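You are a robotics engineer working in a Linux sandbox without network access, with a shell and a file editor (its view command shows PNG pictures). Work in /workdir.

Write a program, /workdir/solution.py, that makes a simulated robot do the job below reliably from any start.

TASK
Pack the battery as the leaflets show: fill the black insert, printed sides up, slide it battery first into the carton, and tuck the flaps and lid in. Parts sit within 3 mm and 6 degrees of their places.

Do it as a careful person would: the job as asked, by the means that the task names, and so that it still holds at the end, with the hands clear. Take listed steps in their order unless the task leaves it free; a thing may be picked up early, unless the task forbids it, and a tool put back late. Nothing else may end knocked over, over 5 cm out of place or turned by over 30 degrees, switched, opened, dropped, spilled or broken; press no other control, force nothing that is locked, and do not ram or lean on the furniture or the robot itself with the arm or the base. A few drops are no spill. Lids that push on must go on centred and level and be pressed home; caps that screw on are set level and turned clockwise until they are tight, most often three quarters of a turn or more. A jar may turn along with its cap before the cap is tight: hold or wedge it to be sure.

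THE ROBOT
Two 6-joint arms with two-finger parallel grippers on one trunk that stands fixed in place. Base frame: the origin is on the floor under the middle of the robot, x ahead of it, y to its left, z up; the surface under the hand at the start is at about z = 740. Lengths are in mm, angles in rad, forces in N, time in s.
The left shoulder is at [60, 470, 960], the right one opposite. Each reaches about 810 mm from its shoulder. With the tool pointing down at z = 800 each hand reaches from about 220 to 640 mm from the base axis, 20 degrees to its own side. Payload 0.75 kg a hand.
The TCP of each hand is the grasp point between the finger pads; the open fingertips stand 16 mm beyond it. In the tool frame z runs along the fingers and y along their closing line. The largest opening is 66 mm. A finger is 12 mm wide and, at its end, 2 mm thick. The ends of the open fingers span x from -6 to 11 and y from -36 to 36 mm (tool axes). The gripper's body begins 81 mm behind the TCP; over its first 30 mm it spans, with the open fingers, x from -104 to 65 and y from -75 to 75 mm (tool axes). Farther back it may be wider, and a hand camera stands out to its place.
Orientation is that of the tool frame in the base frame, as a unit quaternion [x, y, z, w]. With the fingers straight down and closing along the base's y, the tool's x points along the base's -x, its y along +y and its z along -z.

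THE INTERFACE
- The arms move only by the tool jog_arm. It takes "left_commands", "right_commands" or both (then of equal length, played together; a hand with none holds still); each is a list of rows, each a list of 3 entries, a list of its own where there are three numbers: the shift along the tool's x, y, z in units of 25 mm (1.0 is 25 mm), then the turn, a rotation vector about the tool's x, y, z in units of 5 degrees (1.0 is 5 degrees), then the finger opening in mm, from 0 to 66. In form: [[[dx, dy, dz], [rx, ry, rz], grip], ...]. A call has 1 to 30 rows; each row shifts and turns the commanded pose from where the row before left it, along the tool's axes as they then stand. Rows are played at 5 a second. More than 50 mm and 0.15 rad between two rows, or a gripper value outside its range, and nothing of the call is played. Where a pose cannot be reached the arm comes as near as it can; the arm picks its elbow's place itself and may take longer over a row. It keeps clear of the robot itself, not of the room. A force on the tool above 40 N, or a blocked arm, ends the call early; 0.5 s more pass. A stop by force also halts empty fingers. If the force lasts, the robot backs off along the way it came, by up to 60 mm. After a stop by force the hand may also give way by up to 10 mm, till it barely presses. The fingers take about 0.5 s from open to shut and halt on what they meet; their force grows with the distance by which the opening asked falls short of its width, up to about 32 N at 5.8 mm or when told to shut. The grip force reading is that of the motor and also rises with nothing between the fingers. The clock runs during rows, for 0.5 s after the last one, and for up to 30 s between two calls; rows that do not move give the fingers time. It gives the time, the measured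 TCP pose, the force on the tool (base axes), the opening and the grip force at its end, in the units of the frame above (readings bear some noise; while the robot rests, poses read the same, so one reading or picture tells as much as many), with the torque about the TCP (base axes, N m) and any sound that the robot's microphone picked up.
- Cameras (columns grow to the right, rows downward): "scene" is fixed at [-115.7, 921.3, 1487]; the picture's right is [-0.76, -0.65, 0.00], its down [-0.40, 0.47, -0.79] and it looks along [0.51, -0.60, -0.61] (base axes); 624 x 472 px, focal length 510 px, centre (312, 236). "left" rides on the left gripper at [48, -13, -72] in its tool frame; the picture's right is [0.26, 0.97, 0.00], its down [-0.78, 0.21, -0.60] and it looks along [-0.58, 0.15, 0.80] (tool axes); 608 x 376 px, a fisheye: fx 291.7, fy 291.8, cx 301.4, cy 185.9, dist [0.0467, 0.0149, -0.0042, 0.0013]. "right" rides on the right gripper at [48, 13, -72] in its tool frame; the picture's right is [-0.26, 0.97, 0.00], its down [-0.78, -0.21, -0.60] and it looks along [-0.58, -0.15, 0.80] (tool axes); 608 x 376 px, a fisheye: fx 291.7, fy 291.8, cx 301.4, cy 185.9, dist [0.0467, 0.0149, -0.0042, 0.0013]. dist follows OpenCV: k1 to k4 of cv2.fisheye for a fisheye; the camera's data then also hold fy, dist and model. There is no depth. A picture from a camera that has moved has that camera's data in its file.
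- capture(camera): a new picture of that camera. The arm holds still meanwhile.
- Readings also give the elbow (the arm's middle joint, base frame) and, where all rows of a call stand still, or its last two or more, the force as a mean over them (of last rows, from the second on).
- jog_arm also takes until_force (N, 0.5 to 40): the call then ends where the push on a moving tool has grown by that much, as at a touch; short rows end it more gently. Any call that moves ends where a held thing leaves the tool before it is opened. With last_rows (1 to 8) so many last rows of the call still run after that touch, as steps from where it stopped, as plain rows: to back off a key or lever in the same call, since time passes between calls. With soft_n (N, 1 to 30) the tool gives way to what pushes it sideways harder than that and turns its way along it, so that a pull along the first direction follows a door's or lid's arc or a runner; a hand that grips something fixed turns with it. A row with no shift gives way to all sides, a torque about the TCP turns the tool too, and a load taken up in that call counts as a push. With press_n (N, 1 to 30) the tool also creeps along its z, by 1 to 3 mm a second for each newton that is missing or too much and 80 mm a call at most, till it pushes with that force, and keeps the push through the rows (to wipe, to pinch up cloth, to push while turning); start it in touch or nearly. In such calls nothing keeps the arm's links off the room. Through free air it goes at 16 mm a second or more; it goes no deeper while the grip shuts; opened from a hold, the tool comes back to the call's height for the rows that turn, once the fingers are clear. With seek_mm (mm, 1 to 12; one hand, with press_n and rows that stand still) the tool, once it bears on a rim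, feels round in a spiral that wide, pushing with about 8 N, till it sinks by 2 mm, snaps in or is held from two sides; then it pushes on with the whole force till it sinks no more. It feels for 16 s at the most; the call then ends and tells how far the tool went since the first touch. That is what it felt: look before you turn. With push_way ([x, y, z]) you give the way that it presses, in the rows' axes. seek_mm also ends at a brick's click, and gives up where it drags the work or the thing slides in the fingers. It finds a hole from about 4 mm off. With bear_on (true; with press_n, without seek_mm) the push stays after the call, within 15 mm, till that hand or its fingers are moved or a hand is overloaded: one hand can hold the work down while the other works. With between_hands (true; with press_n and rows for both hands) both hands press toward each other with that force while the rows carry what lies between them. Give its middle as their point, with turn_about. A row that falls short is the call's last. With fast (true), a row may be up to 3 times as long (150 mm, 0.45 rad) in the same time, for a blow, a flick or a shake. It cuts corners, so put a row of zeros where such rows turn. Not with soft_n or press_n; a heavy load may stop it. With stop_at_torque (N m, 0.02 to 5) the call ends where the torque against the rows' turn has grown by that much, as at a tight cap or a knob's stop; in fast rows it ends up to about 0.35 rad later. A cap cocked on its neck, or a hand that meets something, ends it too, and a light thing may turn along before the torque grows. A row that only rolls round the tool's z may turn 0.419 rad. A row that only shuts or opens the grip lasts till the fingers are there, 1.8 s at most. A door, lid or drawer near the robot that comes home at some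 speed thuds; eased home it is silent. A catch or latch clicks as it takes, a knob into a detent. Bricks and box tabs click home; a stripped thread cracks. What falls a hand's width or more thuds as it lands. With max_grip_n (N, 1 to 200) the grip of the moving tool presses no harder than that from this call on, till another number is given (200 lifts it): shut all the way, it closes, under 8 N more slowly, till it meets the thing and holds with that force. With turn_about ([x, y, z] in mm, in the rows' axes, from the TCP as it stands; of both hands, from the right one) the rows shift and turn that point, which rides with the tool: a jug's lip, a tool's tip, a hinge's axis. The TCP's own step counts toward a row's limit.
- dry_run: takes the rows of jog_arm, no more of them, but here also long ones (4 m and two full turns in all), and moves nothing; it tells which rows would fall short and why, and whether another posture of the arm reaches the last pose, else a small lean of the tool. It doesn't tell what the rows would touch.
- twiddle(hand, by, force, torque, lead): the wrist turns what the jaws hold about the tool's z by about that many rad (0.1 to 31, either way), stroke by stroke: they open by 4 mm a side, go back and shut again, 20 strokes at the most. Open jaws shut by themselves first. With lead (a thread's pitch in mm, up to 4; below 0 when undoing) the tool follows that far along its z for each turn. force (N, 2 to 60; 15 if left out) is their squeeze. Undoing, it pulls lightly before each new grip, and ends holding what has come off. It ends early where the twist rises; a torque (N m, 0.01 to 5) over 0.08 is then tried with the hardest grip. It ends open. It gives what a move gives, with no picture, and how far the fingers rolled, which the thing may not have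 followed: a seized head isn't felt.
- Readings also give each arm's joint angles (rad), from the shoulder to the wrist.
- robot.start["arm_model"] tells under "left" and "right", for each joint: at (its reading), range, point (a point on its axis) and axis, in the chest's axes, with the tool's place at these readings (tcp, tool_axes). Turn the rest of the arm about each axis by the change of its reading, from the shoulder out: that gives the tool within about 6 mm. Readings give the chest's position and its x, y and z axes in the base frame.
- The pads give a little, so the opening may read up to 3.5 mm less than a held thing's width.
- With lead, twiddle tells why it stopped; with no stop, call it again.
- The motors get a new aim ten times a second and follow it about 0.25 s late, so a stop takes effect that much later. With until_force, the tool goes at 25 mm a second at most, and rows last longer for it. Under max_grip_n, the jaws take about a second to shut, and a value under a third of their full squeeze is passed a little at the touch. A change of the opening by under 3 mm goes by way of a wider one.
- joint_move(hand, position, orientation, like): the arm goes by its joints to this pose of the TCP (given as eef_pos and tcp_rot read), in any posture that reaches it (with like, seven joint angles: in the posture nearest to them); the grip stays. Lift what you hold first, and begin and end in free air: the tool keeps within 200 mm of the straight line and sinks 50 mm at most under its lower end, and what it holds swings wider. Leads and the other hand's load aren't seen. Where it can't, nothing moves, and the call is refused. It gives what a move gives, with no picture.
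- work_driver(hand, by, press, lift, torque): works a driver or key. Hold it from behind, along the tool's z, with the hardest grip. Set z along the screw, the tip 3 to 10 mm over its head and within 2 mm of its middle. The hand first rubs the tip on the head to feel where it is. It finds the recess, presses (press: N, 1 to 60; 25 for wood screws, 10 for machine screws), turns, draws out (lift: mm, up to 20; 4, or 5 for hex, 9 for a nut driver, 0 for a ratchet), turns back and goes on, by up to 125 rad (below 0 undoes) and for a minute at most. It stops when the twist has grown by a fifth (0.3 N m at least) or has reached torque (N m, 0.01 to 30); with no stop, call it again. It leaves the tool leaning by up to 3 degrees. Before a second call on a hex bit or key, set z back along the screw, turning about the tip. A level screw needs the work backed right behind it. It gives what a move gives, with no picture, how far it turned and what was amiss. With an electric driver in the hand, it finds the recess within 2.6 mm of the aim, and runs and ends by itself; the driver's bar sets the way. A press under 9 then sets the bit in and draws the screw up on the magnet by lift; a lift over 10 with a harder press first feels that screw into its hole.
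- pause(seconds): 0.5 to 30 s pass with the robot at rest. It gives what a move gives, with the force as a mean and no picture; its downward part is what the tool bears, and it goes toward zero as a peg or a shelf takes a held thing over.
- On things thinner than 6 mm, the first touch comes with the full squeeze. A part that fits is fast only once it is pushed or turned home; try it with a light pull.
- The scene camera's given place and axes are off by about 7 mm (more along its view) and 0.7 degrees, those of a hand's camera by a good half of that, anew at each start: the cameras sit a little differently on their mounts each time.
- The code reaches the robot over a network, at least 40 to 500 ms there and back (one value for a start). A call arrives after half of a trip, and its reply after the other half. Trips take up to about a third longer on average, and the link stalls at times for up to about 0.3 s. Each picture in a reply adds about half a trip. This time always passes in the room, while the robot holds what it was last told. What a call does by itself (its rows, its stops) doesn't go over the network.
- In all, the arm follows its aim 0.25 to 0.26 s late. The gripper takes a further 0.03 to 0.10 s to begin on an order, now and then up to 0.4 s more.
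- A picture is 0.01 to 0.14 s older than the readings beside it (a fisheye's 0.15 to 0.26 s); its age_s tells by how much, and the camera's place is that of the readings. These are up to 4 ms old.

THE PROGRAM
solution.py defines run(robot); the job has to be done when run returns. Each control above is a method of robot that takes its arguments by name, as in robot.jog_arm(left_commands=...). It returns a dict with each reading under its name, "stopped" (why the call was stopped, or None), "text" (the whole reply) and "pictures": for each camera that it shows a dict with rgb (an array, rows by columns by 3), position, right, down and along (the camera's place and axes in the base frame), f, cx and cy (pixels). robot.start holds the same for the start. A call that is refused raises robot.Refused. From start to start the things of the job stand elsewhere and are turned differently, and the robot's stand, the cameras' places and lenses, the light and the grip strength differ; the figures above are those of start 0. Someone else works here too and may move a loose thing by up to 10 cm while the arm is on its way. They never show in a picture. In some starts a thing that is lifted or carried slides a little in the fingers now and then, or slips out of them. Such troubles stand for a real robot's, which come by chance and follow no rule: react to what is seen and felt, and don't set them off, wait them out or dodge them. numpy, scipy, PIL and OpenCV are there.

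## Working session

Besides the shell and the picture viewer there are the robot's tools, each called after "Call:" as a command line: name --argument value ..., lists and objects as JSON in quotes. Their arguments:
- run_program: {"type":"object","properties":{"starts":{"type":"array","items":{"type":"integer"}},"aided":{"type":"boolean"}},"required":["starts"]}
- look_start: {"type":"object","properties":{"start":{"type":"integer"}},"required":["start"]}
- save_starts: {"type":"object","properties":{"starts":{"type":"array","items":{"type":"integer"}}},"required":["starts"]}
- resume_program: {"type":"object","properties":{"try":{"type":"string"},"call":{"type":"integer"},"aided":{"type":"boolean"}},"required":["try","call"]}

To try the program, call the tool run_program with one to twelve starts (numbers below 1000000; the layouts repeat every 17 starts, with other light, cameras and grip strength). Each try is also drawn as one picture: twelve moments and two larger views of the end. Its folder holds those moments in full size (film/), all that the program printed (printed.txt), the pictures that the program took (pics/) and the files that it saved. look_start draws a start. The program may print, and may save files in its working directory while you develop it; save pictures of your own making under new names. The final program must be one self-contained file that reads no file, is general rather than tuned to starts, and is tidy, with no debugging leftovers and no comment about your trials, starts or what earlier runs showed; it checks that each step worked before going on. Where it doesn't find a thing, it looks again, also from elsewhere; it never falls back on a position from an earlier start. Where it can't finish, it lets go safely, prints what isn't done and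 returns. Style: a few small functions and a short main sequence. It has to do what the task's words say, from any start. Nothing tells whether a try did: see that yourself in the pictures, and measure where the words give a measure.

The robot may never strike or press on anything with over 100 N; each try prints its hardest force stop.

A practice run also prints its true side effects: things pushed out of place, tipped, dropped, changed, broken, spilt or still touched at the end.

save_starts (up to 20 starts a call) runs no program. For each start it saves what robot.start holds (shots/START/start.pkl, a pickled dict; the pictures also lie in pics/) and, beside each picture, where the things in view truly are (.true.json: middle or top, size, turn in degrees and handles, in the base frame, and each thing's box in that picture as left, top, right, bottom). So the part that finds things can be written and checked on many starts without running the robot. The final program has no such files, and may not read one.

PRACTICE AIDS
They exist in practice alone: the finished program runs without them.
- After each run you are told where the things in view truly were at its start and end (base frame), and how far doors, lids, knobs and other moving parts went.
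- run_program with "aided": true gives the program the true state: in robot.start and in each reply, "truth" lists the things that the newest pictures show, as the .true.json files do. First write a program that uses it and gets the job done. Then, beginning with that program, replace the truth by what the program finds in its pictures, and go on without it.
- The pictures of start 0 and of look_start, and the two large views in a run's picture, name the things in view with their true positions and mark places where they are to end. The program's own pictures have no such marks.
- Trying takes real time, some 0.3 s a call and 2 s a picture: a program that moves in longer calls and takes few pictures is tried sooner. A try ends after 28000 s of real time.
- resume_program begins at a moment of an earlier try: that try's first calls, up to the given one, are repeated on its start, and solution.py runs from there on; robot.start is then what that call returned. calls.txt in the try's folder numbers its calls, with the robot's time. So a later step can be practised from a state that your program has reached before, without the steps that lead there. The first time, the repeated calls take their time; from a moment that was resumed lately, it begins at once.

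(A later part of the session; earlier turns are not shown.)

```bash
cd /workdir && cat src/f_cell.py
```

```text
# ---------------------------------------------------------------- finding, picking and placing

LOOKOUTS = (390, 430), (480, 220), (320, 200), (300, -30), (450, 0), (300, 400), (470, 480), (380, 110)
VANTAGES = [pose(x, y, 940, pitch=32, yaw=90) for x in range(260, 560, 20) for y in range(-100, 560, 20)]
IN_HAND = np.diag([2.5, .4, 1.2, 1, 3, .5]) ** 2
IN_POCKET = np.diag([3, 3, 3, 5, 5, 3]) ** 2
SEATED = {STRIP: 2.2, BOOKLET: 2.3, BATTERY: 3.6}   # how high a corner may seem to stand over its seat


class Cell:
    """The two arms and what is known of the things around them."""

    def __init__(self, robot):
        self.robot = robot
        self.left, self.right = Arm(robot, "left"), Arm(robot, "right")
        self.belief = Belief([self.left, self.right])
        self.carton = Thing(CARTON, pose(390, 430, FIXTURE))
        self.insert = Thing(INSERT, pose(300, 80, TABLE))
        self.rest = Thing(REST, pose(470, 100, TABLE))
        self.parts = []
        self.right.jump(pose(330, -430, 990))
        self.left.jump(pose(390, 430, 960, pitch=32, yaw=90))

    def look(self, arm):
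        """Take a picture; open, empty fingers in it also tell where the camera sits on the hand."""
        view = View(arm, self.robot.capture(camera=arm.side)["pictures"][arm.side])
        unsure = arm.camera_doubt[2, 2] ** .5
        if arm.load is None and arm.width > 30 and unsure > .12:
            twist, known = view.descend(inv(arm.camera), finger_edges(arm.width), arm.camera_doubt, 2 + 6 * unsure, np.zeros(6))
            if view.agreement(inv(arm.camera) @ motion(twist), finger_edges(arm.width)) > .7:
                arm.camera, arm.camera_doubt = inv(motion(twist)) @ arm.camera, inv(inv(arm.camera_doubt) + known)
        for hull in finger_hulls(arm.width):
            view.hide(inv(arm.camera), hull)
        self.belief.age(arm)
        return view

    def place(self, part):
        return self.insert.pose @ part.seat if part.seated else part.pose

    def on_insert(self, place, margin=0):
        return INSERT.top((inv(self.insert.pose) @ place)[None, :3, 3], margin)[0] > 0

    def clearance(self, points, *but):
        """How high points stand over the table and over the things on it."""
        gaps = [points[:, 2] - TABLE]
        for thing in (self.rest, self.insert, *self.parts):
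            if thing in self.belief.members and not thing.lost and thing not in but:
                local = apply(inv(self.place(thing)), points)
                gaps.append(local[:, 2] - thing.shape.top(local))
        return np.min(gaps, axis=0)

    def edges(self, thing, place, marks=False):
        """The edges, or only the marks, that a thing shows at a place."""
        edges = thing.shape.marks if marks else thing.shape.on_black if self.on_insert(place) else thing.shape.edges
        if thing is not self.insert:
            return edges
        return edges[CARTON.top(apply(inv(self.carton.pose) @ place, edges[:, :3])) < 0]

    def track(self, view, thing, reach=5, start=np.zeros(6)):
        """Correct a thing's pose from a picture; tells whether the thing shows near where it was."""
        T, edges = inv(view.pose) @ thing.pose, self.edges(thing, thing.pose)
        fit, twist, known = view.align(T, edges, thing.doubt + self.belief.spread(view.arm, thing.pose), reach, 45, start)
        return fit > .55 and self.belief.take_in(view, thing, twist, known, view.agreement(T @ motion(twist), edges, 65) > .8)

    def detect(self, view, thing):
        """Where a thing may lie in a picture, best first: how well it fits, how much of it shows, and its pose."""
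        found, shape = [], thing.shape
        for place in [thing.pose] + view.candidates(shape, np.r_[view.pose[:2, 3], thing.pose[2, 3]], 170 + shape.size.max() / 2):
            T = inv(view.pose) @ place
            if len(self.edges(thing, place, True)):
                fit, twist, _ = view.align(T, self.edges(thing, place), thing.doubt + self.belief.spread(view.arm, place),
                                           shape.size.max() / 14, 45)
                found.append(((fit + view.agreement(T @ motion(twist), self.edges(thing, place, True), 20)) / 2,
                              view.share(T @ motion(twist), shape), place @ motion(twist * (thing.doubt.diagonal() > 1))))
        return sorted(found, key=lambda entry: -entry[0])

    def adopt(self, view, thing, place):
        """Take a thing to be at a new place; a stray one that nearly lies flat on something is taken to do so."""
        flat = pose(*place[:3, 3], yaw=heading(place))
        gaps = self.clearance(apply(flat, grid(2, 1 / 5).reshape(-1, 3) * thing.shape.size), thing, *self.parts)
        if thing.lost and place[2, 2] > .998 and abs(gaps.min()) < 4 and gaps[12] < gaps.min() + 1:
            place, thing.doubt = up(flat, -gaps.min()), LEVEL
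        thing.pose = place
        self.belief.forget(thing, thing.doubt)
        return self.track(view, thing, 12) and self.track(view, thing)

    def spot(self, view, thing, reach=8):
        """Track a thing, if need be from where a search of the picture finds it nearby."""
        if self.track(view, thing, reach):
            return True
        if view.share(inv(view.pose) @ thing.pose, thing.shape) > .3:
            for fit, _, place in self.detect(view, thing):
                off = between(thing.pose, place)
                if fit > .83 and norm(off[:3]) < 45 and norm(off[3:]) < 20 and self.track(view, thing, 8, off):
                    return self.track(view, thing)
        return False

    def sight(self, view, thing, reach=8):
        """Correct the pose of a thing that must be in view, near where it was."""
        if not self.spot(view, thing, reach):
            thing.lose()
            raise Trouble("the %s is not where it was" % thing.shape.name)

    def search(self, thing, wanted=lambda place: True):
        """Look for a thing from above: where it was, where something like it shows, and all over; gives the last view."""
        arm, shape, was = self.left, thing.shape, thing.pose
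        hints = [was] + [pose(x, y, was[2, 3], yaw=90) for x, y in sorted(LOOKOUTS, key=lambda spot: norm(spot - was[:2, 3]))]
        spots = [spot for spot in VANTAGES if arm.slack(spot) > .1]
        for turn in range(14):
            view = self.look(arm)
            for other in (self.carton, self.insert, self.rest):
                if other is not thing and other in self.belief.members and not other.lost:
                    self.spot(view, other, 10)
            found = [entry for entry in self.detect(view, thing) if entry[0] > .73 and wanted(entry[2])]
            for fit, share, place in sorted(found, key=lambda entry: norm((entry[2] - was)[:3, 3]) / 300 - entry[0]):
                if fit > .84 - .006 * turn and share > .8 and self.adopt(view, thing, place):
                    thing.lost = False
                    return view
                if turn % 3 != 2:
                    hints.insert(0, place)
                    break
            hint = hints.pop(0) if hints else was
            best = max(spots, key=lambda spot: view.share(inv(spot @ arm.camera) @ hint, shape, 20) - norm((spot - hint)[:3, 3]) / 500)
            spots = [spot for spot in spots if norm((spot - best)[:3, 3]) > 30]
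            self.travel(arm, best)
        raise Trouble("the %s was not found" % shape.name)

    def calibrate(self, arm):
        """Let an arm that has seen nothing yet look at the insert from two places."""
        spots = [pose(*self.insert.pose[:3, 3] + [0, -30, height], pitch=pitch, yaw=yaw)
                 for height, pitch, yaw in ((180, 32, -90), (110, 20, -50), (110, 32, -90), (140, 38, -110))]
        for spot in [spot for spot in spots if arm.slack(spot) > .05][:2]:
            self.travel(arm, spot)
            self.sight(self.look(arm), self.insert, 10)
        arm.calibrated = True

    def way_out(self, place, shape):
        """The shift that takes a load out from under the carton's open lid and away from the robot's stand."""
        points, at = apply(place, grid(4, 1 / 8).reshape(-1, 3) * shape.size), mouth(self.carton)
        x, y, z = apply(inv(at), points).T
        back = (y + 45)[(abs(x) < 65) & (y < 20) & (z < -10)].max(initial=0)
        return pose(*[max(0, PLATFORM[0] + 4 - points[:, 0].min()), 0, 0] - back * at[:3, 1])

    def travel(self, arm, target, height=800):
        """Go to a pose through free air; the other arm makes room, and the hand turns where nothing is near."""
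        other = self.right if arm is self.left else self.left
        if other.pose[2, 3] < 980:
            other.move(up(other.pose, max(0, 830 - other.pose[2, 3])), pose(330, 430 * SIDE[other.side], 990))
        start, turns = arm.pose, abs(arm.solve(target)[5] - arm.q[5]) > .6
        if arm.load:
            start = self.way_out(start @ arm.hold, arm.load.shape) @ start
        way = [up(T, max(0, (810 if turns else height) - T[2, 3])) for T in (start, target)]
        if turns:
            lane = [pose(np.clip(T[0, 3], 325, max(325, self.rest.pose[0, 3] - 45)) - T[0, 3]) @ T for T in way]
            way[1:1] = [T for T in lane if arm.slack(T) > 0]
        arm.move(start, *way, target, step=4 if arm.load is self.insert and self.parts[0].seated else 25)

    def choose(self, thing, ways, *goals):
        """The merit of the best way to take a thing and hold it at its goals, the arm, and the grip."""
        best = -np.inf, None, None
        for way in sorted(ways, key=lambda way: way.awkwardness):
            if AT_EASE - way.awkwardness > best[0]:
                grip = self.fit_in(thing, way)
                for arm, cost in ((self.left, grip.awkwardness), (self.right, grip.awkwardness + 4)):
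                    merit = min(ease(arm, place @ grip.hand, self.rest) for place in (self.place(thing), *goals)) - cost
                    best = max(best, (merit, arm, grip), key=lambda option: option[0])
        return best

    def reach(self, thing, ways, *goals):
        """The best arm, ready for work, and its grip."""
        merit, arm, grip = self.choose(thing, ways, *goals)
        if merit == -np.inf:
            raise Trouble("the %s is out of reach" % thing.shape.name)
        if not arm.calibrated:
            self.calibrate(arm)
        return arm, grip

    def fit_in(self, thing, grip):
        """A grip raised till the fingertips just bear on what is there; that and earlier tries count against it."""
        tips = apply(grip.hand, fingertips(grip.width + 3, grip.opening))
        raised = max(0, -1.2 - self.clearance(apply(self.place(thing), tips)).min())
        misses = grip.force > 0 and tips[:, 2].min() + raised > thing.shape.size[2] - 2.2
        tries = sum(norm(between(grip.hand, hand)) < 14 for hand in thing.grips_tried)
        return grip._replace(hand=up(grip.hand, raised), awkwardness=np.inf if misses else grip.awkwardness + 6 * raised + 4 * tries)

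    def grasp(self, thing, ways, goal):
        """Grip a thing so that it can be brought to its goal; gives the arm."""
        for height in (70, 25) if thing.doubt is LEVEL else (70, 60, 25):
            if height > 50:
                arm, grip = self.reach(thing, ways, goal)
            arm.grip = 66
            self.travel(arm, up(thing.pose @ grip.hand, height), 800 if height > 50 else 0)
            view = self.look(arm)
            if thing.seat is not None and self.on_insert(thing.pose, 30):
                self.track(view, self.insert)
            self.sight(view, thing, height / 6)
        thing.grips_tried.append(grip.hand)
        hand, arm.grip = thing.pose @ self.fit_in(thing, grip).hand, grip.opening
        arm.move(hand @ pose(z=12), hand @ pose(z=4), step=8)
        arm.settle(hand @ pose(z=4), .6)
        for _ in range(3):
            arm.move(hand, step=2, free=False)
            if (arm.pose - hand)[2, 3] < .7:
                break
        arm.fingers(grip.width - 6, grip.force, rows=6)
        arm.load, arm.hold = thing, inv(arm.pose) @ thing.pose
        arm.hold[1, 3] = inv(grip.hand)[1, 3]
        if thing.doubt is LEVEL:
            thing.home = thing.pose
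        return arm

    def pick(self, thing, ways, goal):
        arm = self.grasp(thing, ways, goal)
        arm.move(up(arm.pose, 9), step=8)
        self.check_hold(arm, False)
        return arm

    def check_hold(self, arm, strict=True):
        """See how the hand holds its load; gives the view, with the load left out."""
        view, shape = self.look(arm), arm.load.shape
        if abs(arm.width - arm.grip - 4.5) > 3.5:
            raise Trouble("the %s is not held" % shape.name)
        slopes = np.array([between(arm.hold, motion(step) @ arm.hold) * 100 for step in np.eye(6) / 100]).T
        edges = self.edges(arm.load, arm.pose @ arm.hold) if shape is INSERT else shape.on_black
        fit, twist, _ = view.align(inv(arm.camera) @ arm.hold, edges, slopes @ IN_HAND @ slopes.T, 5, 36)
        if fit > .65:
            arm.hold = arm.hold @ motion(twist)
        elif strict:
            raise Trouble("the %s has turned in the fingers" % shape.name)
        view.hide(inv(arm.camera) @ arm.hold, shape.corners)
        return view

    def release_pose(self, arm, place):
        """The hand's pose for letting go of its load at a place, with the fingertips clear of what is there."""
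        hand, but = place @ inv(arm.hold), self.parts if arm.load is self.insert else []
        return up(hand, max(.5, 1.6 - self.clearance(apply(hand, fingertips(arm.width, arm.width + 5)), arm.load, *but).min()))

    def release(self, arm, place):
        arm.fingers(arm.width + 5)
        arm.load.pose, arm.load.doubt = place, LEVEL
        self.belief.forget(arm.load, LEVEL)
        arm.load = None
        arm.move(up(arm.pose, 25), step=8)
        arm.fingers(66)

    def put_down(self, arm, place):
        """Set the load down at a free place."""
        arm.load.home = place
        self.travel(arm, up(place, 10) @ inv(arm.hold), 790)
        self.check_hold(arm, False)
        arm.move(self.release_pose(arm, place), step=4, free=False)
        self.release(arm, place)

    def rub(self, part, shifts, press):
        """Bear on a part with both fingertips, `press` mm too low, and take it through shifts of the base frame."""
        arm, grip = self.reach(part, RUBS)
        arm.grip = 66
        self.travel(arm, up(self.place(part) @ grip.hand, 35))
        self.sight(self.look(arm), self.insert if part.seated else part)
        hand, arm.grip = self.place(part) @ grip.hand, grip.opening
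        arm.move(up(hand, 5), step=8)
        arm.move(up(hand, -press), *[up(shift @ hand, -press) for shift in shifts], step=4, free=False)
        arm.move(up(arm.pose, 35), step=8)
        arm.fingers(66)

    def let_go(self):
        """Put back what a hand still holds, note where a fallen thing may lie, and draw the hands back."""
        for arm in (self.left, self.right):
            thing = arm.load
            inside = thing and depth(self.carton, arm.pose @ arm.hold) > 0
            if thing and not inside and arm.holds():
                with suppress(Trouble):
                    self.put_down(arm, thing.home)
            if arm.load:
                place, arm.load = arm.pose @ arm.hold, None
                thing.pose = place if inside else pose(*place[:2, 3], TABLE + 8, yaw=heading(place))
                arm.fingers(arm.width + 5)
            if thing:
                thing.lose()
            if arm.pose[2, 3] < 870:
                with suppress(Trouble):
                    arm.move(arm.pose @ pose(z=20), free=False)
                arm.jump(up(arm.pose, 880 - arm.pose[2, 3]))
                arm.fingers(66)
```

```bash
cd /workdir && cat src/e_grips.py src/h_main.py; cat build.py; ls dev; cat dev/z2.py 2>/dev/null || cat z2.py
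```

```text
# ---------------------------------------------------------------- choosing an arm and a grip

TABLE, PEDESTALS, FIXTURE = 740, 760.5, 770.5       # the heights at which things lie
PLATFORM = 188, 844                                 # the front and top of the robot's own stand, with a margin
LEAFLETS = 72, .36                                  # how near behind the rest's middle they may stand, and their slope
HAND = np.array([(x, y * side, z) for side in (1, -1) for x, y, z in (
    (-21, 75, 81), (28, 75, 81), (-65, 30, 70), (-45, 30, 70), (60, 25, 97), (118, 25, 111), (-21, 65, 41))])
FINGERTIP = np.vstack([[(-4.8, 0, -.5), (4.8, 0, .3), (-4.8, 3, -.7)], np.linspace((-4.8, 1.6, -.7), (-8.2, 8.8, 16.5), 12),
                       np.linspace((4.8, 3, .3), (10.6, 3.2, 16.5), 4)])
AT_EASE = 15                                        # the most that easy reach counts for
Grip = namedtuple("Grip", "hand awkwardness width opening force")


def grips(middle, pitches, shifts, width, openings, force, awkwardness=0):
    """Grips across the y of a pose, with the hand turned round, set off along the thing, leaning or less open."""
    return [Grip(middle @ pose(yaw=turn) @ pose(shift, 0, 4.8 * abs(np.sin(np.radians(pitch))), pitch=pitch),
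                 awkwardness + abs(pitch - 6) * (.25 if pitch >= 0 else .4) + .2 * abs(shift) + (shift < 0) + 3 * (opening < openings[0]),
                 width, opening, force) for turn in (0, 180) for shift in shifts for pitch in pitches for opening in openings]


LEANS = (-20, -10, 0, 10, 20, 27, 33, 38)
GRIPS = {STRIP: grips(pose(z=-1.8), LEANS, (0, 12, -12), 26, (40, 32), 10) + grips(pose(z=-1.8, yaw=90), LEANS, (0,), 48, (62, 54), 10, 22),
         BOOKLET: grips(pose(z=-1, yaw=90), LEANS, (0, 12, 24, -24), 56, (66, 61), 10),
         BATTERY: grips(pose(z=-.5), LEANS[1:5], (0, 20, -20), 37, (51, 43), 15),
         INSERT: grips(pose(12.3, 0, 9.2, yaw=90), LEANS[:5], (0, 10, -10), 16.6, (26,), 200)}
FULL_GRIPS = grips(pose(12.3, 0, 9.2, yaw=90), (0, 5, 10), (0,), 16.6, (26,), 200)
TAIL_GRIPS = grips(pose(86.5, 0, 9.2, yaw=90), (0, 5, 10, 20), (0,), 14.1, (24,), 200)
RUBS = grips(pose(yaw=90), (0, 10, 20), (0,), 0, (0,), 0) + grips(pose(), (0, 10, 20), (0,), 0, (0,), 0)
CONTENTS = [(STRIP, pose(10, 30, 20.5), pose(50, 17.5, 4.2)), (STRIP, pose(10, -30, 20.5), pose(50, -17.5, 4.2)),
            (BOOKLET, pose(100, 0, 20.5), pose(50, 0, 7.2)), (BATTERY, pose(-90, 0, 20.5), pose(-40.2, 0, 7.1))]


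def fingertips(width, opening):
    """The points that the fingertips pass between two widths."""
    return np.vstack([(FINGERTIP + [0, gap / 2, 0]) * [1, side, 1] for gap in np.linspace(width, opening, 4) for side in (1, -1)])


def ease(arm, hand, rest):
    """How well an arm reaches a pose and the air over it; at -inf it doesn't."""
    x, _, z = apply(hand, HAND).T
    behind = apply(inv(rest.pose) @ hand, HAND)[:, 1]
    room = np.min([np.maximum(x - PLATFORM[0], z - PLATFORM[1]), z - PEDESTALS - 8,
                   LEAFLETS[0] + LEAFLETS[1] * (z - TABLE) - behind + 5])
    slack = arm.slack(hand, up(hand, 35)) if room > 0 else 0
    return min(100 * slack, 8 + room, AT_EASE) if slack > .015 else -np.inf


def apart(a, b, gap):
    """Whether the outlines of two things leave a gap."""
    def box(thing):
        return thing.pose[:2, 3].tolist(), (thing.shape.size[:2] + float(gap)).tolist(), heading(thing.pose)
    return cv2.rotatedRectangleIntersection(box(a), box(b))[0] == cv2.INTERSECT_NONE


# ---------------------------------------------------------------- the job

def persist(cell, step, tries):
    """Do a step; after a trouble, let go and try again."""
    for tries_left in reversed(range(tries)):
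        try:
            if cell.carton.lost:
                cell.search(cell.carton)
            return step(cell)
        except (Trouble, cell.robot.Refused) as trouble:
            cell.let_go()
            if not tries_left:
                raise Trouble("%s (%s)" % (step.__name__.replace("_", " "), trouble))
            print("Trying again:", trouble)


def run(robot):
    cell = Cell(robot)
    try:
        for step, tries in ((survey, 2), (load_carton, 16), (push_home, 3), (fold_flaps, 4), (tuck_lid, 5)):
            persist(cell, step, tries)
        cell.travel(cell.left, pose(330, 430, 990))
        print("The battery is packed.")
    except (Trouble, robot.Refused) as trouble:
        print("Not done:", trouble)
# build.py main.py [run checkpoint]  -> solution.py with hooks;  build.py final -> clean program
import sys,glob,pickle
s=''.join(open(f).read() for f in sorted(glob.glob('src/*.py')))
if sys.argv[1]!='final':
    s+=open('dev/dbg.py').read()
    if len(sys.argv)>2:
        c=[r for t,r in pickle.load(open('runs/%s/log.pkl'%sys.argv[2],'rb')) if t=='check' and r['name']==sys.argv[3]][-1]
        s+='RESUME = (%d, "%s")\n'%(c['call'],c['blob']);print('resume at call',c['call'])
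    s+=open('dev/'+sys.argv[1]).read()
open('solution.py','w').write(s.rstrip()+'\n');compile(s,'solution.py','exec')
base0.py
base1.py
dbg.py
e1.py
e2.py
e3.py
e4.py
edge0.py
kin.py
p1.py
p2.py
p3.py
p4.py
p5.py
r1.py
r2.py
r3.py
v1.py
x1.py
x2.py
x3.py
x4.py
x5.py
y1.py
y2.py
y3.py
y4.py
y5.py
y6.py
y7.py
z1.py
z2.py
# deliberate drops, to practise recovery
RNG = [None]; ARMED = [None]; DONE = set(); CHANCE = .6
_travel = Cell.travel
def _tr(self, arm, target, *a):
    if arm.load is not None:
        key = (id(arm.load), self.parts[-1].seated)
        if key not in DONE:
            DONE.add(key)
            if RNG[0].random() < CHANCE: ARMED[0] = arm
    try: _travel(self, arm, target, *a)
    finally: ARMED[0] = None
Cell.travel = _tr
_follow2 = Arm.follow
def _f2(self, path, *a, **k):
    if ARMED[0] is not self: return _follow2(self, path, *a, **k)
    ARMED[0] = None; n = max(1, int(len(path) * RNG[0].uniform(.1, .95)))
    _follow2(self, path[:n], *a, **k)
    grip = self.grip; self.grip = min(66, self.width + 6); self.send([self.aim] * 3); self.grip = grip; self.send([self.aim] * 4)
    raise Trouble('DROP %s at %s' % (self.load.shape.name, self.pose[:3, 3].round()))
Arm.follow = _f2
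_persist2 = persist
def persist(cell, step, tries): return _persist2(cell, step, tries + 8 * (step is load_carton))
_run = run
def run(robot):
    RNG[0] = np.random.default_rng(int(abs(np.sum(robot.start['left_eef_pos'])) * 1000 + abs(robot.start['left_wrist_force'][0]) * 10))
    _run(robot)
run = guarded(run)
```

```bash
cd /workdir && cat src/d_vision.py
```

```text
# ---------------------------------------------------------------- seeing

class View:
    """A picture of a hand's camera, with the parts that the fingers hide."""

    def __init__(self, arm, picture):
        self.arm, self.lens = arm, picture
        self.rgb = cv2.GaussianBlur(picture["rgb"].astype(np.float32), (0, 0), .7)
        self.layers = np.dstack([self.rgb, tones(self.rgb)[..., 1]]).astype(np.float32)
        self.light = cv2.GaussianBlur(255 * (picture["rgb"] / 255) ** 2.2, (0, 0), .7).astype(np.float32)
        self.clear = np.zeros(self.rgb.shape[:2], np.uint8)
        self.clear[4:-4, 4:-4] = 1

    @property
    def pose(self):
        return self.arm.pose @ self.arm.camera

    def pixels(self, T, points):
        """Where points show that are given in a frame T, which is given in the camera's."""
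        points, lens = apply(T, points), self.lens
        out = np.hypot(points[..., 0], points[..., 1]) + 1e-9
        angle = np.arctan2(out, points[..., 2])
        bent = angle * np.polyval([*lens["dist"][::-1], 1], angle**2)
        return points[..., :2] * (bent / out)[..., None] * [lens["f"], lens["fy"]] + [lens["cx"], lens["cy"]]

    def hide(self, T, corners):
        points = np.array([a + share * (b - a) for a in corners for b in corners for share in (0, .25, .5)])
        hull = cv2.convexHull(self.pixels(T, points).astype(np.int32))
        cv2.fillConvexPoly(self.clear, hull, 0)
        cv2.polylines(self.clear, [hull], True, 0, 7)

    def sample(self, image, pixels):
        pixels = pixels.astype(np.float32)
        return cv2.remap(image, pixels[..., 0], pixels[..., 1], cv2.INTER_LINEAR)

    def colours(self, frame, points):
        """The colours at points that are given in a frame."""
        return self.sample(self.rgb, self.pixels(inv(self.pose) @ frame, points))

    def feel_edges(self, T, edges, radius):
        """Search across each edge point: gives its pixel, its normal, the way to the edge, and whether it shows."""
        points, along, contrast, facing = np.split(edges, [3, 6, 10], axis=1)
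        at = self.pixels(T, points)
        normal = (self.pixels(T, points + .1 * along) - at)[:, ::-1] * [-1, 1]
        normal /= norm(normal, axis=1, keepdims=True)
        steps = np.arange(-radius - 1, radius + 1.1, .5)
        line = at[:, None] + steps[:, None] * normal[:, None]
        clear = self.sample(self.clear, line)
        layers, light = (np.gradient(self.sample(image, line), .5, axis=1) * clear[..., None] for image in (self.layers, self.light))
        slope, fine = (layers * contrast[:, None]).sum(2), (light * contrast[:, None, :3]).sum(2)
        by_hue = contrast[:, 3] > 0
        slope[by_hue] += (layers[by_hue] @ BRIGHTER / 2).clip(0)
        fine[by_hue] = norm(layers[by_hue, :, :3], axis=2)
        best = (np.minimum(slope, .3 + .1 * slope) * (1 - .4 * (steps / radius)**2)).argmax(1)
        way, peak = steps[best], slope[np.arange(len(at)), best]
        for _ in range(3):
            weight = fine.clip(0)**2 * np.exp(-(steps - way[:, None])**2 / 3) + 1e-9
            way = weight @ steps / weight.sum(1)
        shows = (((inv(T)[:3, 3] - points) * facing).sum(1) > 0) & (clear[:, len(steps) // 2] > 0)
        return at, normal, np.where(peak > .06, way, 99), shows

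    def descend(self, T, edges, doubt, radius, twist):
        """Fit a pose to the edges within so many pixels: gives the motion to it and how well that is known."""
        for radius in [*np.geomspace(radius, 2, 6).round(), 2]:
            at, normal, way, shows = self.feel_edges(T @ motion(twist), edges, radius)
            slopes = np.array([((self.pixels(T @ motion(twist + step), edges[:, :3]) - at) * normal).sum(1) * 100
                               for step in np.eye(6) / 100]).T
            step = np.zeros(6)
            for spread in np.geomspace(radius / 2, max(radius / 6, .6), 6):
                weight = shows / (1 + ((way - slopes @ step) / spread)**2)**2 / max(1, spread)**2
                known = slopes.T @ (slopes * weight[:, None])
                step = np.linalg.solve(known + inv(doubt), slopes.T @ (weight * way) - inv(doubt) @ twist)
            twist = twist + step
        return twist, known

    def align(self, T, edges, doubt, reach, least, start=np.zeros(6)):
        """The best fit from a start and from `reach` mm around it, a near one first: its agreement, its motion, and what it tells."""
        fits, expected = [], min(least, self.feel_edges(T @ motion(start), edges, 2)[3].sum())
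        for x, y, share in ((0, 0, .1), (0, 0, 1), (0, 0, .4), (1, 0, .7), (-1, 0, .7), (0, 1, .7), (0, -1, .7)):
            radius = 2 + share * reach * 290 / norm(T[:3, 3])
            twist, known = self.descend(T, edges, doubt, radius, start + [x * reach, y * reach, 0, 0, 0, 0])
            fits.append((self.agreement(T @ motion(twist), edges, max(expected, least / 2)) - norm((twist - start)[:3]) / 80, twist, known))
            if fits[-1][0] > .9:
                break
        _, twist, known = max(fits, key=lambda fit: fit[0])
        return self.agreement(T @ motion(twist), edges, least), twist, known

    def agreement(self, T, edges, least=1):
        """The share of the edge points in view, so many at the least, that the picture bears out along and across."""
        near = max(1, 160 / norm(T[:3, 3]))
        *_, way, shows = self.feel_edges(T, edges, round(2 * near))
        met, along = shows & (abs(way) < 1.3 * near), abs(edges[:, 3]) > .7
        return min(met.sum() / max(shows.sum(), least), *[(met[some].sum() + 8) / (shows[some].sum() + 8) for some in (along, ~along)])

    def share(self, T, shape, margin=0):
        """How much of a thing's top, and of a margin around it, is in clear view."""
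        top = (grid(3, 1 / 6) + [0, 0, 1]) * (shape.size + [2 * margin, 2 * margin, 0])
        return self.sample(self.clear, self.pixels(T, top)).mean()

    def candidates(self, shape, middle, reach, count=6):
        """The poses within reach of a place at which the picture, seen from above, is most like the shape's drawing."""
        scale = max(shape.size) / 32
        half = int(max(np.hypot(box[1], box[3]) for box, _ in shape.drawing) / scale) + 2
        span, yaws = int(reach / scale), np.arange(0, 360, 6)
        pixels = self.pixels(inv(self.pose) @ pose(*middle + [0, 0, shape.size[2]]), grid(half + span, scale))
        image, clear = tones(self.sample(self.rgb, pixels)), self.sample(self.clear, pixels)[..., None]
        scores = np.array([likeness(image, clear, shape, apply(pose(yaw=-yaw), grid(half, scale))) for yaw in yaws])
        found = []
        while scores.max() > .4 and len(found) < count:
            turn, row, column = np.unravel_index(scores.argmax(), scores.shape)
            found.append(pose(*middle + grid(span, scale)[row, column], yaw=yaws[turn]))
            scores[abs((yaws - yaws[turn] + 180) % 360 - 180) < 120, max(row - 8, 0):row + 9, max(column - 8, 0):column + 9] = 0
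        return found


def grid(half, scale):
    steps = np.arange(-half, half + 1) * scale
    return np.dstack([*np.meshgrid(steps, steps), np.zeros((len(steps), len(steps)))])


def tones(rgb):
    """Brightness and two hues, of which a shadow changes only the first."""
    return np.log(np.add(rgb, 15) / 115) @ np.array([[1 / 3, -1.5, 1], [1 / 3, 3, 0], [1 / 3, -1.5, -1]])


def likeness(image, clear, shape, points):
    """The correlation of a shape's drawing with an image at each place, over the image's clear parts."""
    def total(a, b):
        return fftconvolve(a.astype(np.float32), b[::-1, ::-1].astype(np.float32), "valid", axes=(0, 1))

    def spread(squares, sums):
        return (squares - sums**2 / count).sum(2).clip(0) + .002 * count[..., 0]

    paint, inside = np.zeros(points.shape), np.zeros((*points.shape[:2], 1))
    for box, colour in shape.drawing:
        paint[within(points, box)], inside[within(points, box)] = tones(colour), 1
    image, count = image * clear, total(clear, inside).clip(0) + 1
    seen, drawn = total(image, inside), total(clear, paint)
    shared = (total(image, paint) - seen * drawn / count).sum(2) * np.sqrt(count[..., 0] / inside.sum())
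    return shared / np.sqrt(spread(total(image**2, inside), seen) * spread(total(clear, paint**2), drawn))


LEVEL = np.diag([15, 15, .5, .15, .15, 8]) ** 2     # the doubt about a thing that lies flat at a known height
ASTRAY = np.diag([15, 15, 8, 8, 8, 8]) ** 2         # about one that fell or was moved
TIPPED = np.diag([5, 2, 2, .4, 4, 1.5]) ** 2        # and about the insert as it hangs out of the carton


class Thing:
    """A thing of the job. Its `home` is where it last lay flat, a part's `seat` its place in the insert."""

    def __init__(self, shape, place, seat=None):
        self.shape, self.pose, self.home, self.seat = shape, place, place, seat
        self.doubt, self.lost, self.seated, self.grips_tried = LEVEL, False, False, []

    def lose(self):
        self.doubt, self.lost, self.seated = ASTRAY, True, False

    def correct(self, change):
        self.pose = self.pose @ motion(change)


class Belief:
    """A Kalman filter over the arms' joint offsets and the poses of the things that lie still."""

    def __init__(self, arms):
        """At first the hands may be turned by some degrees from their readings, but shifted by little."""
        self.members, self.doubt = [], np.zeros((0, 0))
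        for arm in arms:
            usual = shoulder(arm.side) @ pose(420, 0, -150)
            shift = jacobian(arm.side, joints(arm.side, usual), usual @ TCP)[:3]
            self.forget(arm, inv(np.eye(6) / .05**2 + shift.T @ shift / 5**2))

    def rows(self, member):
        return np.eye(len(self.doubt))[6 * self.members.index(member):][:6]

    def forget(self, member, doubt):
        if member not in self.members:
            self.members.append(member)
            self.doubt = np.pad(self.doubt, (0, 6))
        rows = self.rows(member)
        others = np.eye(len(self.doubt)) - rows.T @ rows
        self.doubt = others @ self.doubt @ others + rows.T @ doubt @ rows

    def age(self, arm):
        """The offsets hold less well the farther the arm has gone since its last picture."""
        rows = self.rows(arm)
        self.doubt += rows.T @ rows * (.0007**2 + .0001**2 * arm.travel)
        arm.travel = 0

    def link(self, arm, thing):
        """How the thing's pose, as the arm's camera sees it, hangs on the filter's state."""
        return self.rows(thing) - jacobian(arm.side, arm.q + arm.offsets, thing.pose) @ self.rows(arm)

    def spread(self, arm, place):
        """The doubt that the arm's offsets cast on a pose that its camera sees."""
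        slopes = jacobian(arm.side, arm.q + arm.offsets, place) @ self.rows(arm)
        return slopes @ self.doubt @ slopes.T

    def take_in(self, view, thing, twist, known, sure):
        """Correct the arm and the things by a fit. One far from what was expected counts only if it is sure."""
        for moved in (False, True):
            link = self.link(view.arm, thing)
            noise = inv(known + 1e-4 * np.eye(6)) + np.diag([.1, .1, .15, .08, .08, .05])**2
            weight = inv(link @ self.doubt @ link.T + noise)
            if moved or twist @ weight @ twist < 25:
                break
            if not sure:
                return False
            self.forget(thing, thing.doubt)
        gain = self.doubt @ link.T @ weight
        self.doubt = self.doubt - gain @ link @ self.doubt
        for member, change in zip(self.members, (gain @ twist).reshape(-1, 6)):
            member.correct(change)
        return True
```

```bash
cd /workdir && cat src/c_shapes.py; cat t45.py; cat fin.py; python3 fin.py 049
```

```text
# ---------------------------------------------------------------- what the things look like

RED, GREEN, BLUE, MAT_HUE = np.eye(4)               # the layers of a picture in which edges are sought
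GREENER, YELLOWER, BRIGHTER = (GREEN - RED / 2 - BLUE / 2) / 45, (RED - BLUE) / 50, (RED + GREEN + BLUE) / 150
MAT, PLATE, WHITE, BLACK = (60, 135, 75), (185, 188, 188), (225, 225, 225), (35, 35, 38)


def edge(a, b, contrast, facing=(0, 0, 1), gap=3):
    """Points along an edge. To its right, the colour grows along `contrast`; it shows toward `facing`."""
    a, b = np.array(a, float), np.array(b, float)
    count = max(2, int(norm(b - a) / gap))
    return np.array([np.r_[a + share * (b - a), (b - a) / norm(b - a), contrast, facing]
                     for share in (np.arange(count) + .5) / count])


def frame(box, z, contrast, side=0, lean=1, corner=1, gap=3):
    """The four edges of a level rectangle; they show from outside (side 1), inside (-1) or above (0)."""
    x0, x1, y0, y1 = box
    corners = np.array([[x0, y0, z], [x1, y0, z], [x1, y1, z], [x0, y1, z]], float)
    edges = []
    for a, b in zip(corners, np.roll(corners, -1, 0)):
        along = (b - a) / norm(b - a)
        facing = side * np.cross(along, [0, 0, 1]) + [0, 0, lean]
        edges.append(edge(a + corner * along, b - corner * along, contrast, facing, gap))
    return np.vstack(edges)


def outline(box, height, contrast, corner=1, gap=3):
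    """A block's silhouette: its far upper and its near lower edges."""
    return np.vstack([frame(box, height, contrast, -1, 0, corner, gap), frame(box, 0, contrast, 1, 0, corner, gap)])


def within(points, box):
    return ((points[..., :2] > box[::2]) & (points[..., :2] < box[1::2])).all(-1)


def around(x, y, length, width):
    return x - length / 2, x + length / 2, y - width / 2, y + width / 2


class Shape:
    """A kind of thing: its size, outline and marks, a rough drawing to search for, and where its top is higher or lower."""

    def __init__(self, name, size, border, marks, drawing, relief=(), dark=False):
        self.name, self.size, self.drawing = name, np.array(size), drawing
        self.marks, self.edges = np.vstack(marks or border), np.vstack(border + marks)
        self.on_black = self.marks if dark else self.edges
        self.corners = np.array(list(itertools.product((-.5, .5), (-.5, .5), (0, 1)))) * size
        self.relief = [(around(0, 0, *size[:2]), size[2]), *relief]

    def top(self, points, margin=.8):
        """The height of the top at points, or near them if it is higher there."""
        heights = np.full(len(points), -99.)
        for box, height in self.relief:
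            heights[within(points, box + np.array([-1, 1, -1, 1]) * (margin if height >= self.size[2] else -margin))] = height
        return heights


BOOKLET_POCKET, BATTERY_POCKET, SLOT = (20.6, 79.4, -37.7, 37.7), (-84.4, 4, -20.1, 20.1), (-53.6, -26.8, -40.8, 40.8)
RIMS = np.vstack([frame(box, 14, 3 * BRIGHTER, -1, -.2) for box in (BOOKLET_POCKET, BATTERY_POCKET, SLOT)])
BODY = -93.5, 93.5, -50, 50
INSERT = Shape("insert", (187, 100, 14), [frame(BODY, 14, MAT_HUE, corner=8)],
               [RIMS[~within(RIMS, BATTERY_POCKET) & ~within(RIMS, SLOT)]],
               [((-118, 118, -74, 74), MAT), ((-96, 96, -53, 53), (60, 60, 62))],
               [(BOOKLET_POCKET, 7.2), (around(50, 17.5, 51, 29), 4.2), (around(50, -17.5, 51, 29), 4.2), (BATTERY_POCKET, 7.1), (SLOT, 3)])
REST = Shape("parts rest", (290, 110, 4), [frame((-145, 145, -55, 55), 4, -BRIGHTER, corner=3, gap=6)], [],
             [((-175, 175, -85, 85), MAT), ((-145, 145, -55, 55), PLATE)],
             [(around(*block), 20.5) for block in ((10, 30, 34, 14), (10, -30, 34, 14), (100, 0, 36, 50), (-90, 0, 60, 21))])
BARS = [(-21.3, 10.7, -9.9, -2.6), (-21.3, 10.7, 2.6, 9.9)]
STRIP = Shape("strip pack", (48, 26, 2), [outline((-23.8, 23.8, -12.9, 12.9), 2, GREENER, gap=2)],
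              [edge((12.7, -12, 2), (12.7, 12, 2), BRIGHTER / 2, gap=2)] + [frame(bar, 2, -BRIGHTER / 2, gap=2) for bar in BARS],
              [((-24, 24, -13, 13), (90, 50, 160)), ((12.7, 24, -13, 13), (225, 165, 205))] + [(bar, WHITE) for bar in BARS])
TITLE = (-19.1, 18.6, 22.8, 31.3)
BOOKLET = Shape("booklet", (56, 72, 3), [frame((-28, 28, -36, 36), 3, -2 * BRIGHTER, gap=2)], [frame(TITLE, 3, BRIGHTER, gap=2)],
                [((-28, 28, -36, 36), WHITE), (TITLE, (100, 100, 100)), ((-23.5, 20, -28, 19), (190, 190, 190))])
RATING = -38.4, -.2, 6.3, 14.4
CELL, BOARD = outline((-42.5, 45, -18.2, 18.2), 4.6, BRIGHTER, gap=2), outline((0, 42.5, -17.8, 17.8), 3.4, BRIGHTER, gap=2)
BATTERY = Shape("battery", (86, 37, 4.6), [CELL[CELL[:, 0] < 27], BOARD[BOARD[:, 0] > 29]],
                [frame((-38.3, -19.4, 6.3, 14.5), 4.6, -BRIGHTER, gap=1.5), frame((-16.5, -.1, 6.3, 13.8), 4.6, -BRIGHTER, gap=1.5),
                 edge((-38, -15, 4.6), (-17, -15, 4.6), -2 * BRIGHTER, gap=2), edge((4, -15.2, 4.6), (19, -15.2, 4.6), -2 * BRIGHTER, gap=2),
                 frame((30, 34, -14.7, -7.7), 4.3, -BRIGHTER / 2 - YELLOWER / 2, corner=.5, gap=.7)],
                [((-43, 43, -18.5, 18.5), BLACK), (RATING, (130, 150, 170)), ((30, 43, -15, -7.5), (150, 110, 60)),
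                 ((-38, -10, -1.5, 3.5), (80, 85, 90)), ((-38, 17, -10, -3), (55, 55, 60)), ((4, 19, -15, -11.5), (110, 120, 130)),
                 ((-38, -17, -15, -12), (80, 80, 85))], [((29, 45, -20, 20), 3.4)], dark=True)
BARCODE, BAND, TOP = (0, 48, 72, 92.2), (-54.5, 54.5, -99, -85.2), frame((-54.5, 54.5, -99, 99), 20, GREEN / 100, -1, 0, 3)
CARTON = Shape("carton", (109, 198, 20), [TOP[TOP[:, 1] > -83]],
               [frame(BARCODE, 20, -BRIGHTER / 3, gap=1.5), frame(BAND, 20, -.35 * YELLOWER, corner=8)],
               [((-85, 85, -125, 150), MAT), ((-58, 58, -105, 99), (65, 68, 75)), ((-52, 52, 99, 128), WHITE),
                (BAND, (200, 130, 45)), (BARCODE, (170, 170, 170))])


def finger_edges(width):
    """The edges of the fingers that stand out against the table, in the hand's frame."""
    edges = []
    for side in (1, -1):
        tip, heel, back, knuckle, root = (np.array(
            [[-4.8, 0, -.5], [4.8, 0, .3], [-4.8, 1.54, -.75], [-14.2, 21.6, 46], [24.8, 5.45, 56]])
            + [0, width / 2, 0]) * [1, side, 1]
        for a, b, first, last in ((tip, heel, .1, .9), (back, knuckle, .6, .03), (heel, root, .03, .8)):
            edges.append(edge(a + first * (b - a), a + last * (b - a), side * GREEN / 50, gap=1.6))
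    return np.vstack(edges)


def finger_hulls(width):
    points = np.array([[-5, 0, -1], [5, 0, 0], [-5, 1.6, -1], [-14.2, 21.6, 46], [24.8, 5.4, 56], [-14, 5, 46],
                       [-16, 45, 41], [-21, 45, 56], [-21, 5, 56], [28, 6, 86], [3, 45, 86]]) + [0, width / 2, 0]
    return [part * [1, side, 1] for side in (1, -1) for part in (points[:6], points[3:])]


# rerun detection on logged pictures: run checkpoint thing calls...
exec(open("dry.py").read().split("PATH=[]")[0])
import sys
run,chk,idx=sys.argv[1].replace('_','_start'),sys.argv[2],int(sys.argv[3])
c=load(run,chk);thing=(c.parts+[c.insert])[idx];P=[r for r in pics(run) if int(sys.argv[4])<=r['call']<=int(sys.argv[5])];ims=[]
for r in P:
    arm=getattr(c,r['side']);arm.offsets=r['offsets'];arm.camera=r['camera'];v=relook(c,r)
    F=c.detect(v,thing)
    tr=[(t['centre'],t['yaw'],t['tilt']) for t in r['truth'] if t['name']==NAMES[thing.shape.name]]
    eu=lambda T:np.r_[T[:3,3],Rotation.from_matrix(T[:3,:3]).as_euler('xyz',degrees=True)].round()
    print(r['call'],tr,*['| %.2f %.2f %s'%(f,s,' '.join(str(eu(p)).split())) for f,s,p in F[:2]])
    if tr and F and len(ims)<4:
        im=(255*(r['picture']['rgb']/255.)**.9).astype(np.uint8);draw(v,inv(v.pose)@F[0][2],thing.shape.edges,im,1);ims.append(im)
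if ims: save(tile(ims,2))
# last true state of the contents in a run
import sys,glob,pickle
from off import *
for d in sorted(sum([glob.glob('runs/%s_*'%a) for a in sys.argv[1:]],[])):
    last={}
    for t,r in pickle.load(open(d+'/log.pkl','rb')):
        if t=='pic' and r['truth']:
            ins=[x for x in r['truth'] if x['name']=='pocket insert']
            if not ins or ins[0]['tilt']>1: continue
            i=ins[0];P=inv(pose(*i['centre'][:2],i['centre'][2]-7,yaw=i['yaw']))
            for x in r['truth']:
                if x['name'] in ('adhesive strip pack','warranty booklet','replacement battery'):
                    p=apply(P,x['centre'])
                    if abs(p[1])<50 and abs(p[0])<95: last[x['name'].split()[1][:4]+('' if 'strip' not in x['name'] else '+-'[int(p[1]<0)])]='%d,%d,%d y%d t%d #%d'%(*p.round(),(x['yaw']-i['yaw']+180)%360-180,x['tilt'],r['call'])
    print(d[5:].replace('_start','_'),' | '.join('%s %s'%k for k in sorted(last.items())))
049_34 book 50,0,9 y0 t0 #558 | stri+ 50,18,5 y1 t0 #558 | stri- 50,-17,5 y0 t0 #558
049_35 stri+ 50,17,5 y-1 t0 #135
049_36 batt -40,0,9 y0 t0 #385 | book 50,0,8 y0 t0 #385 | stri+ 50,17,5 y0 t0 #385 | stri- 50,-18,5 y0 t0 #385
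049_37 batt -40,-1,9 y0 t0 #502 | book 50,0,8 y0 t0 #502 | stri+ 49,17,5 y0 t0 #502 | stri- 50,-18,5 y0 t0 #502
049_38 batt -39,-1,9 y1 t0 #399 | book 50,1,8 y1 t0 #399 | stri+ 50,18,5 y0 t0 #399 | stri- 50,-17,5 y1 t0 #399
049_39 stri+ 53,17,7 y3 t4 #715
049_40 stri+ 51,18,5 y0 t0 #802 | stri- 51,-18,5 y0 t0 #802
049_41 batt -39,0,9 y0 t0 #279 | book 49,0,10 y0 t2 #279 | stri+ 45,23,8 y-1 t2 #279 | stri- 49,-19,5 y0 t0 #279
```

```bash
cd /workdir && cp -r src src_v5 && python3 notes.py 049_41 | tail -30; cat notes.py; cat trh.py; cat dev/dbg.py; cat dev/r1.py
```

```text
import sys,pickle
a,b=(int(sys.argv[2]),int(sys.argv[3])) if len(sys.argv)>3 else (0,1e9)
for t,r in pickle.load(open('runs/%s/log.pkl'%sys.argv[1],'rb')):
    if t=='note' and a<=r['call']<=b: print('#%d'%r['call'],' '.join(r['text'].split()))
# true poses of the job's things whenever they change: trh.py run from to
import sys,pickle
last={}
for t,r in pickle.load(open('runs/%s/log.pkl'%sys.argv[1],'rb')):
    if t=='pic' and r['truth'] and int(sys.argv[2])<=r['call']<=int(sys.argv[3]):
        for x in r['truth']:
            if x['name'] in ('pocket insert','adhesive strip pack','warranty booklet','replacement battery','open battery carton'):
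                k=(x['name'],tuple(x['centre']),x.get('tilt'))
                if k not in last: last[k]=1;print(r['call'],x['name'].split()[1],x['centre'],x.get('yaw'),'tilt',x.get('tilt'),x.get('foot_top_z'))


# ================= development hooks
import pickle as _pickle, time as _time
np.set_printoptions(precision=2, suppress=True, linewidth=200)
LOG = []
def log(tag, **k): LOG.append((tag, k))
def dump(): _pickle.dump(LOG, open('log.pkl', 'wb'))
_follow = Arm.follow
def _f(self, path, *a, **k):
    q0 = self.q; trim = self.trim.copy()
    try: _follow(self, path, *a, **k)
    finally: log('follow', side=self.side, q0=q0, path=np.array(path)[-3:], n=len(path), aim=self.aim, q=self.q, trim=trim, free=(a[0] if a else k.get('free', True)), load=self.load is not None, call=CALLS[0])
Arm.follow = _f
CALLS = [0]; TRUTH = {}; LAST = {}
class Spy:
    def __init__(s, robot):
        s.r = robot; s.start = robot.start; s.Refused = robot.Refused; s.take(robot.start)
    def take(s, r):
        seen = {}
        for t in r.get('truth') or []: seen.setdefault(t['name'], []).append(t)
        TRUTH.update(seen); LAST['r'] = r
    def __getattr__(s, name):
        def call(**k):
            CALLS[0] += 1
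            r = getattr(s.r, name)(**k); s.take(r)
            if name != 'capture':
                extra = [l for l in r['text'].split('\n') if 'reach' in l or not any(l.startswith(w) for w in ('time', 'left', 'right', 'chest', 'stop'))]
                if extra or r['stopped']: note(name, (r['stopped'] or '')[:75], extra)
                log('call', name=name, call=CALLS[0], text=r['text'])
            return r
        return call
def snap(arm, tag=''):
    r = arm.robot.capture(camera=arm.side)
    log('pic', what=tag, side=arm.side, picture=r['pictures'][arm.side], q=arm.q, width=arm.width, truth=r.get('truth'), call=CALLS[0], offsets=arm.offsets)


import base64 as _b64, zlib as _zl, io as _io
RESUME = None
class _P(_pickle.Pickler):
    def persistent_id(s, o):
        if isinstance(o, Spy): return 'robot'
        if isinstance(o, Shape): return 'S' + o.name
        for n in ('LEVEL', 'ASTRAY', 'TIPPED'):
            if o is globals()[n]: return 'C' + n
        if isinstance(o, type) and o.__name__ in ('Cell', 'Arm', 'Thing', 'Belief', 'Job'): return 'C' + o.__name__
def checkpoint(tag, *state):
    f = _io.BytesIO(); _P(f).dump(state); log('check', name=tag, call=CALLS[0], blob=_b64.b64encode(_zl.compress(f.getvalue())).decode()); print('checkpoint', tag, CALLS[0])
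def restore(robot):
    class U(_pickle.Unpickler):
        def persistent_load(s, i):
            return robot if i == 'robot' else globals()[i[1:]] if i[0] == 'C' else [v for v in globals().values() if isinstance(v, Shape) and v.name == i[1:]][0]
    CALLS[0] = RESUME[0]
    return U(_io.BytesIO(_zl.decompress(_b64.b64decode(RESUME[1])))).load()
def guarded(f):
    def run(robot):
        try: f(Spy(robot))
        finally: dump()
    return run
_look = Cell.look
def _l(self, arm, *a, **k):
    v = _look(self, arm, *a, **k)
    log('pic', what=TAG[0], side=arm.side, picture=v.lens, q=arm.q, width=arm.width, truth=LAST['r'].get('truth'), call=CALLS[0], offsets=arm.offsets, camera=arm.camera, hand=arm.pose)
    return v
Cell.look = _l; TAG = ['']
def angles():
    T = LAST['r'].get('truth') or []
    f = lambda n: ' '.join('%.0f' % t['now'] for t in sorted([t for t in T if t['name'] == n], key=lambda t: t['pivot'][0]))
    return 'flaps %s lid %s tongue %s' % (f('dust flap'), f('carton lid'), f('tuck tongue'))

NAMES = {'insert': 'pocket insert', 'parts rest': 'parts rest', 'strip pack': 'adhesive strip pack', 'booklet': 'warranty booklet', 'battery': 'replacement battery', 'carton': 'open battery carton'}
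NOTES = []
def note(*a):
    s = ' '.join(str(v) for v in a); log('note', text=s, call=CALLS[0])
    if VERBOSE: print('#%d' % CALLS[0], s)
VERBOSE = False
def eul(T): return np.r_[T[:3, 3], Rotation.from_matrix(T[:3, :3]).as_euler('xyz', degrees=True)]
_align = View.align
def _a(self, T, edges, *a):
    r = _align(self, T, edges, *a); LAST['T'] = T @ motion(r[1])
    *_, way, shows = self.feel_edges(LAST['T'], edges, 2); LAST['fit'] = (r[1], r[0], (shows & (abs(way) < 1.3)).sum(), shows.sum()); return r
View.align = _a
_track = Cell.track
def _t(self, view, thing, *a, **k):
    ok = _track(self, view, thing, *a, **k); f = LAST['fit']
    if f[3] > 20: note('track', view.arm.side[0], thing.shape.name, ok, '%.2f %d/%d' % f[1:], f[0])
    log('fit', call=CALLS[0], shape=thing.shape.name, T=LAST['T'], ok=ok)
    return ok
Cell.track = _t
_hold = Cell.check_hold
def _h(self, arm, *a):
    try: return _hold(self, arm, *a)
    finally:
        f = LAST['fit']; log('fit', call=CALLS[0], shape=arm.load.shape.name, T=LAST['T'], ok=True)
        note('hold', arm.load.shape.name, 'w %.1f' % arm.width, '%.2f %d/%d' % f[1:], f[0], 'hand', eul(inv(arm.hold)))
Cell.check_hold = _h
_grasp = Cell.grasp
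def _gr(self, thing, *a):
    TAG[0] = thing.shape.name[:3]; arm = _grasp(self, thing, *a)
    note('GRASP', arm.side, thing.shape.name, 'level' if thing.doubt is LEVEL else 'astray', eul(thing.pose), 'grip', eul(thing.grips_tried[-1]), 'got', eul(inv(arm.hold))[:3]); return arm
Cell.grasp = _gr
_adopt = Cell.adopt
def _ad(self, view, thing, place):
    r = _adopt(self, view, thing, place)
    if thing.lost: note('ADOPT', thing.shape.name, r, eul(place), '->', eul(thing.pose), 'level' if thing.doubt is LEVEL else 'astray')
    return r
Cell.adopt = _ad
_letgo = Cell.let_go
def _lg(self):
    _letgo(self); N['trouble'] = N.get('trouble', 0) + 1; checkpoint_quiet('trouble%d' % N['trouble'], self)
Cell.let_go = _lg; N = {}
_fill = fill
def fill(cell, part): checkpoint_quiet('fill%d' % cell.parts.index(part), cell); _fill(cell, part)
_start = bring_to_mouth
def bring_to_mouth(cell): checkpoint_quiet('start_insert', cell); return _start(cell)
_tail = take_tail
def take_tail(cell): checkpoint_quiet('take_tail', cell); return _tail(cell)
_settle = Arm.settle
def _s(self, target, *a, **k):
    n = CALLS[0]; _settle(self, target, *a, **k); note('settle', CALLS[0] - n, (self.pose - target)[:3, 3], between(target, self.pose)[3:])
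Arm.settle = _s
_fingers = Arm.fingers
def _g(self, *a, **k):
    p = self.pose; _fingers(self, *a, **k); note('fingers', a, 'w %.1f' % self.width, (self.pose - p)[:3, 3], 'F', LAST['r'].get(self.side + '_grasp_force'))
Arm.fingers = _g
_persist = persist
def persist(cell, step, tries):
    TAG[0] = step.__name__[:5]; checkpoint_quiet(step.__name__, cell)
    return _persist(cell, step, tries)
def checkpoint_quiet(tag, *state):
    f = _io.BytesIO(); _P(f).dump(state); log('check', name=tag, call=CALLS[0], blob=_b64.b64encode(_zl.compress(f.getvalue())).decode())
_misfit = lies_in_pocket
def lies_in_pocket(cell, view, part):
    r = _misfit(cell, view, part); note('misfit', part.shape.name, r, LAST['fit'][0], '%.2f %d/%d' % LAST['fit'][1:]); log('fit', call=CALLS[0], shape=part.shape.name, T=LAST['T'], ok=r); return r
_band = white_band
def white_band(cell):
    r = _band(cell); note('band', r); return r
_slide = slide_in
def slide_in(cell, arm, depth):
    n = CALLS[0]; r = _slide(cell, arm, depth); note('slide', depth, CALLS[0] - n, eul(inv(entry(cell.carton, depth, 2.4)) @ arm.pose @ arm.hold)); return r
_print = print
def print(*a): _print('#%d' % CALLS[0], ' '.join(map(str, a)).replace('the arm was stopped: stopped in ', '').replace('; the commanded pose is now the measured one', '')); note('PRINT', *a)
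def truth(robot, tag=''):
    T = robot.capture(camera='scene')['truth'] + robot.capture(camera='left')['truth']
    d = {t['name']: t for t in T}
    _print(tag, *['%s %s y%s t%s z%s' % (n.split()[-1], d[n]['centre'], d[n]['yaw'], d[n]['tilt'], d[n]['foot_top_z']) for n in ('pocket insert', 'open battery carton') if n in d])
def contents(robot, tag=''):
    T = robot.capture(camera='scene')['truth'] + robot.capture(camera='left')['truth']
    T = list({(t['name'], tuple(t['centre'])): t for t in T if t['name'] in ('pocket insert', 'adhesive strip pack', 'warranty booklet', 'replacement battery')}.values())
    i = [t for t in T if t['name'] == 'pocket insert'][0]; P = inv(pose(*i['centre'][:2], i['centre'][2] - 7, yaw=i['yaw']))
    _print(tag, 'insert', i['centre'], i['yaw'], i['tilt'], *['| %s %s y%d t%d' % (t['name'].split()[1][:4], apply(P, t['centre']).round(), t['yaw'] - i['yaw'], t['tilt']) for t in T if t is not i])
def run(robot):
    cell, = restore(robot)
    try:
        for step, tries in ((load_carton, 6), (push_home, 3)):
            persist(cell, step, tries)
    except Trouble as t: print('Not done', t)
    truth(robot, 'end')
run = guarded(run)Traceback (most recent call last):
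  File "/workdir/notes.py", line 3, in <module>
    for t,r in pickle.load(open('runs/%s/log.pkl'%sys.argv[1],'rb')):
                           ~~~~^^^^^^^^^^^^^^^^^^^^^^^^^^^^^^^^^^^^
FileNotFoundError: [Errno 2] No such file or directory: 'runs/049_41/log.pkl'
```

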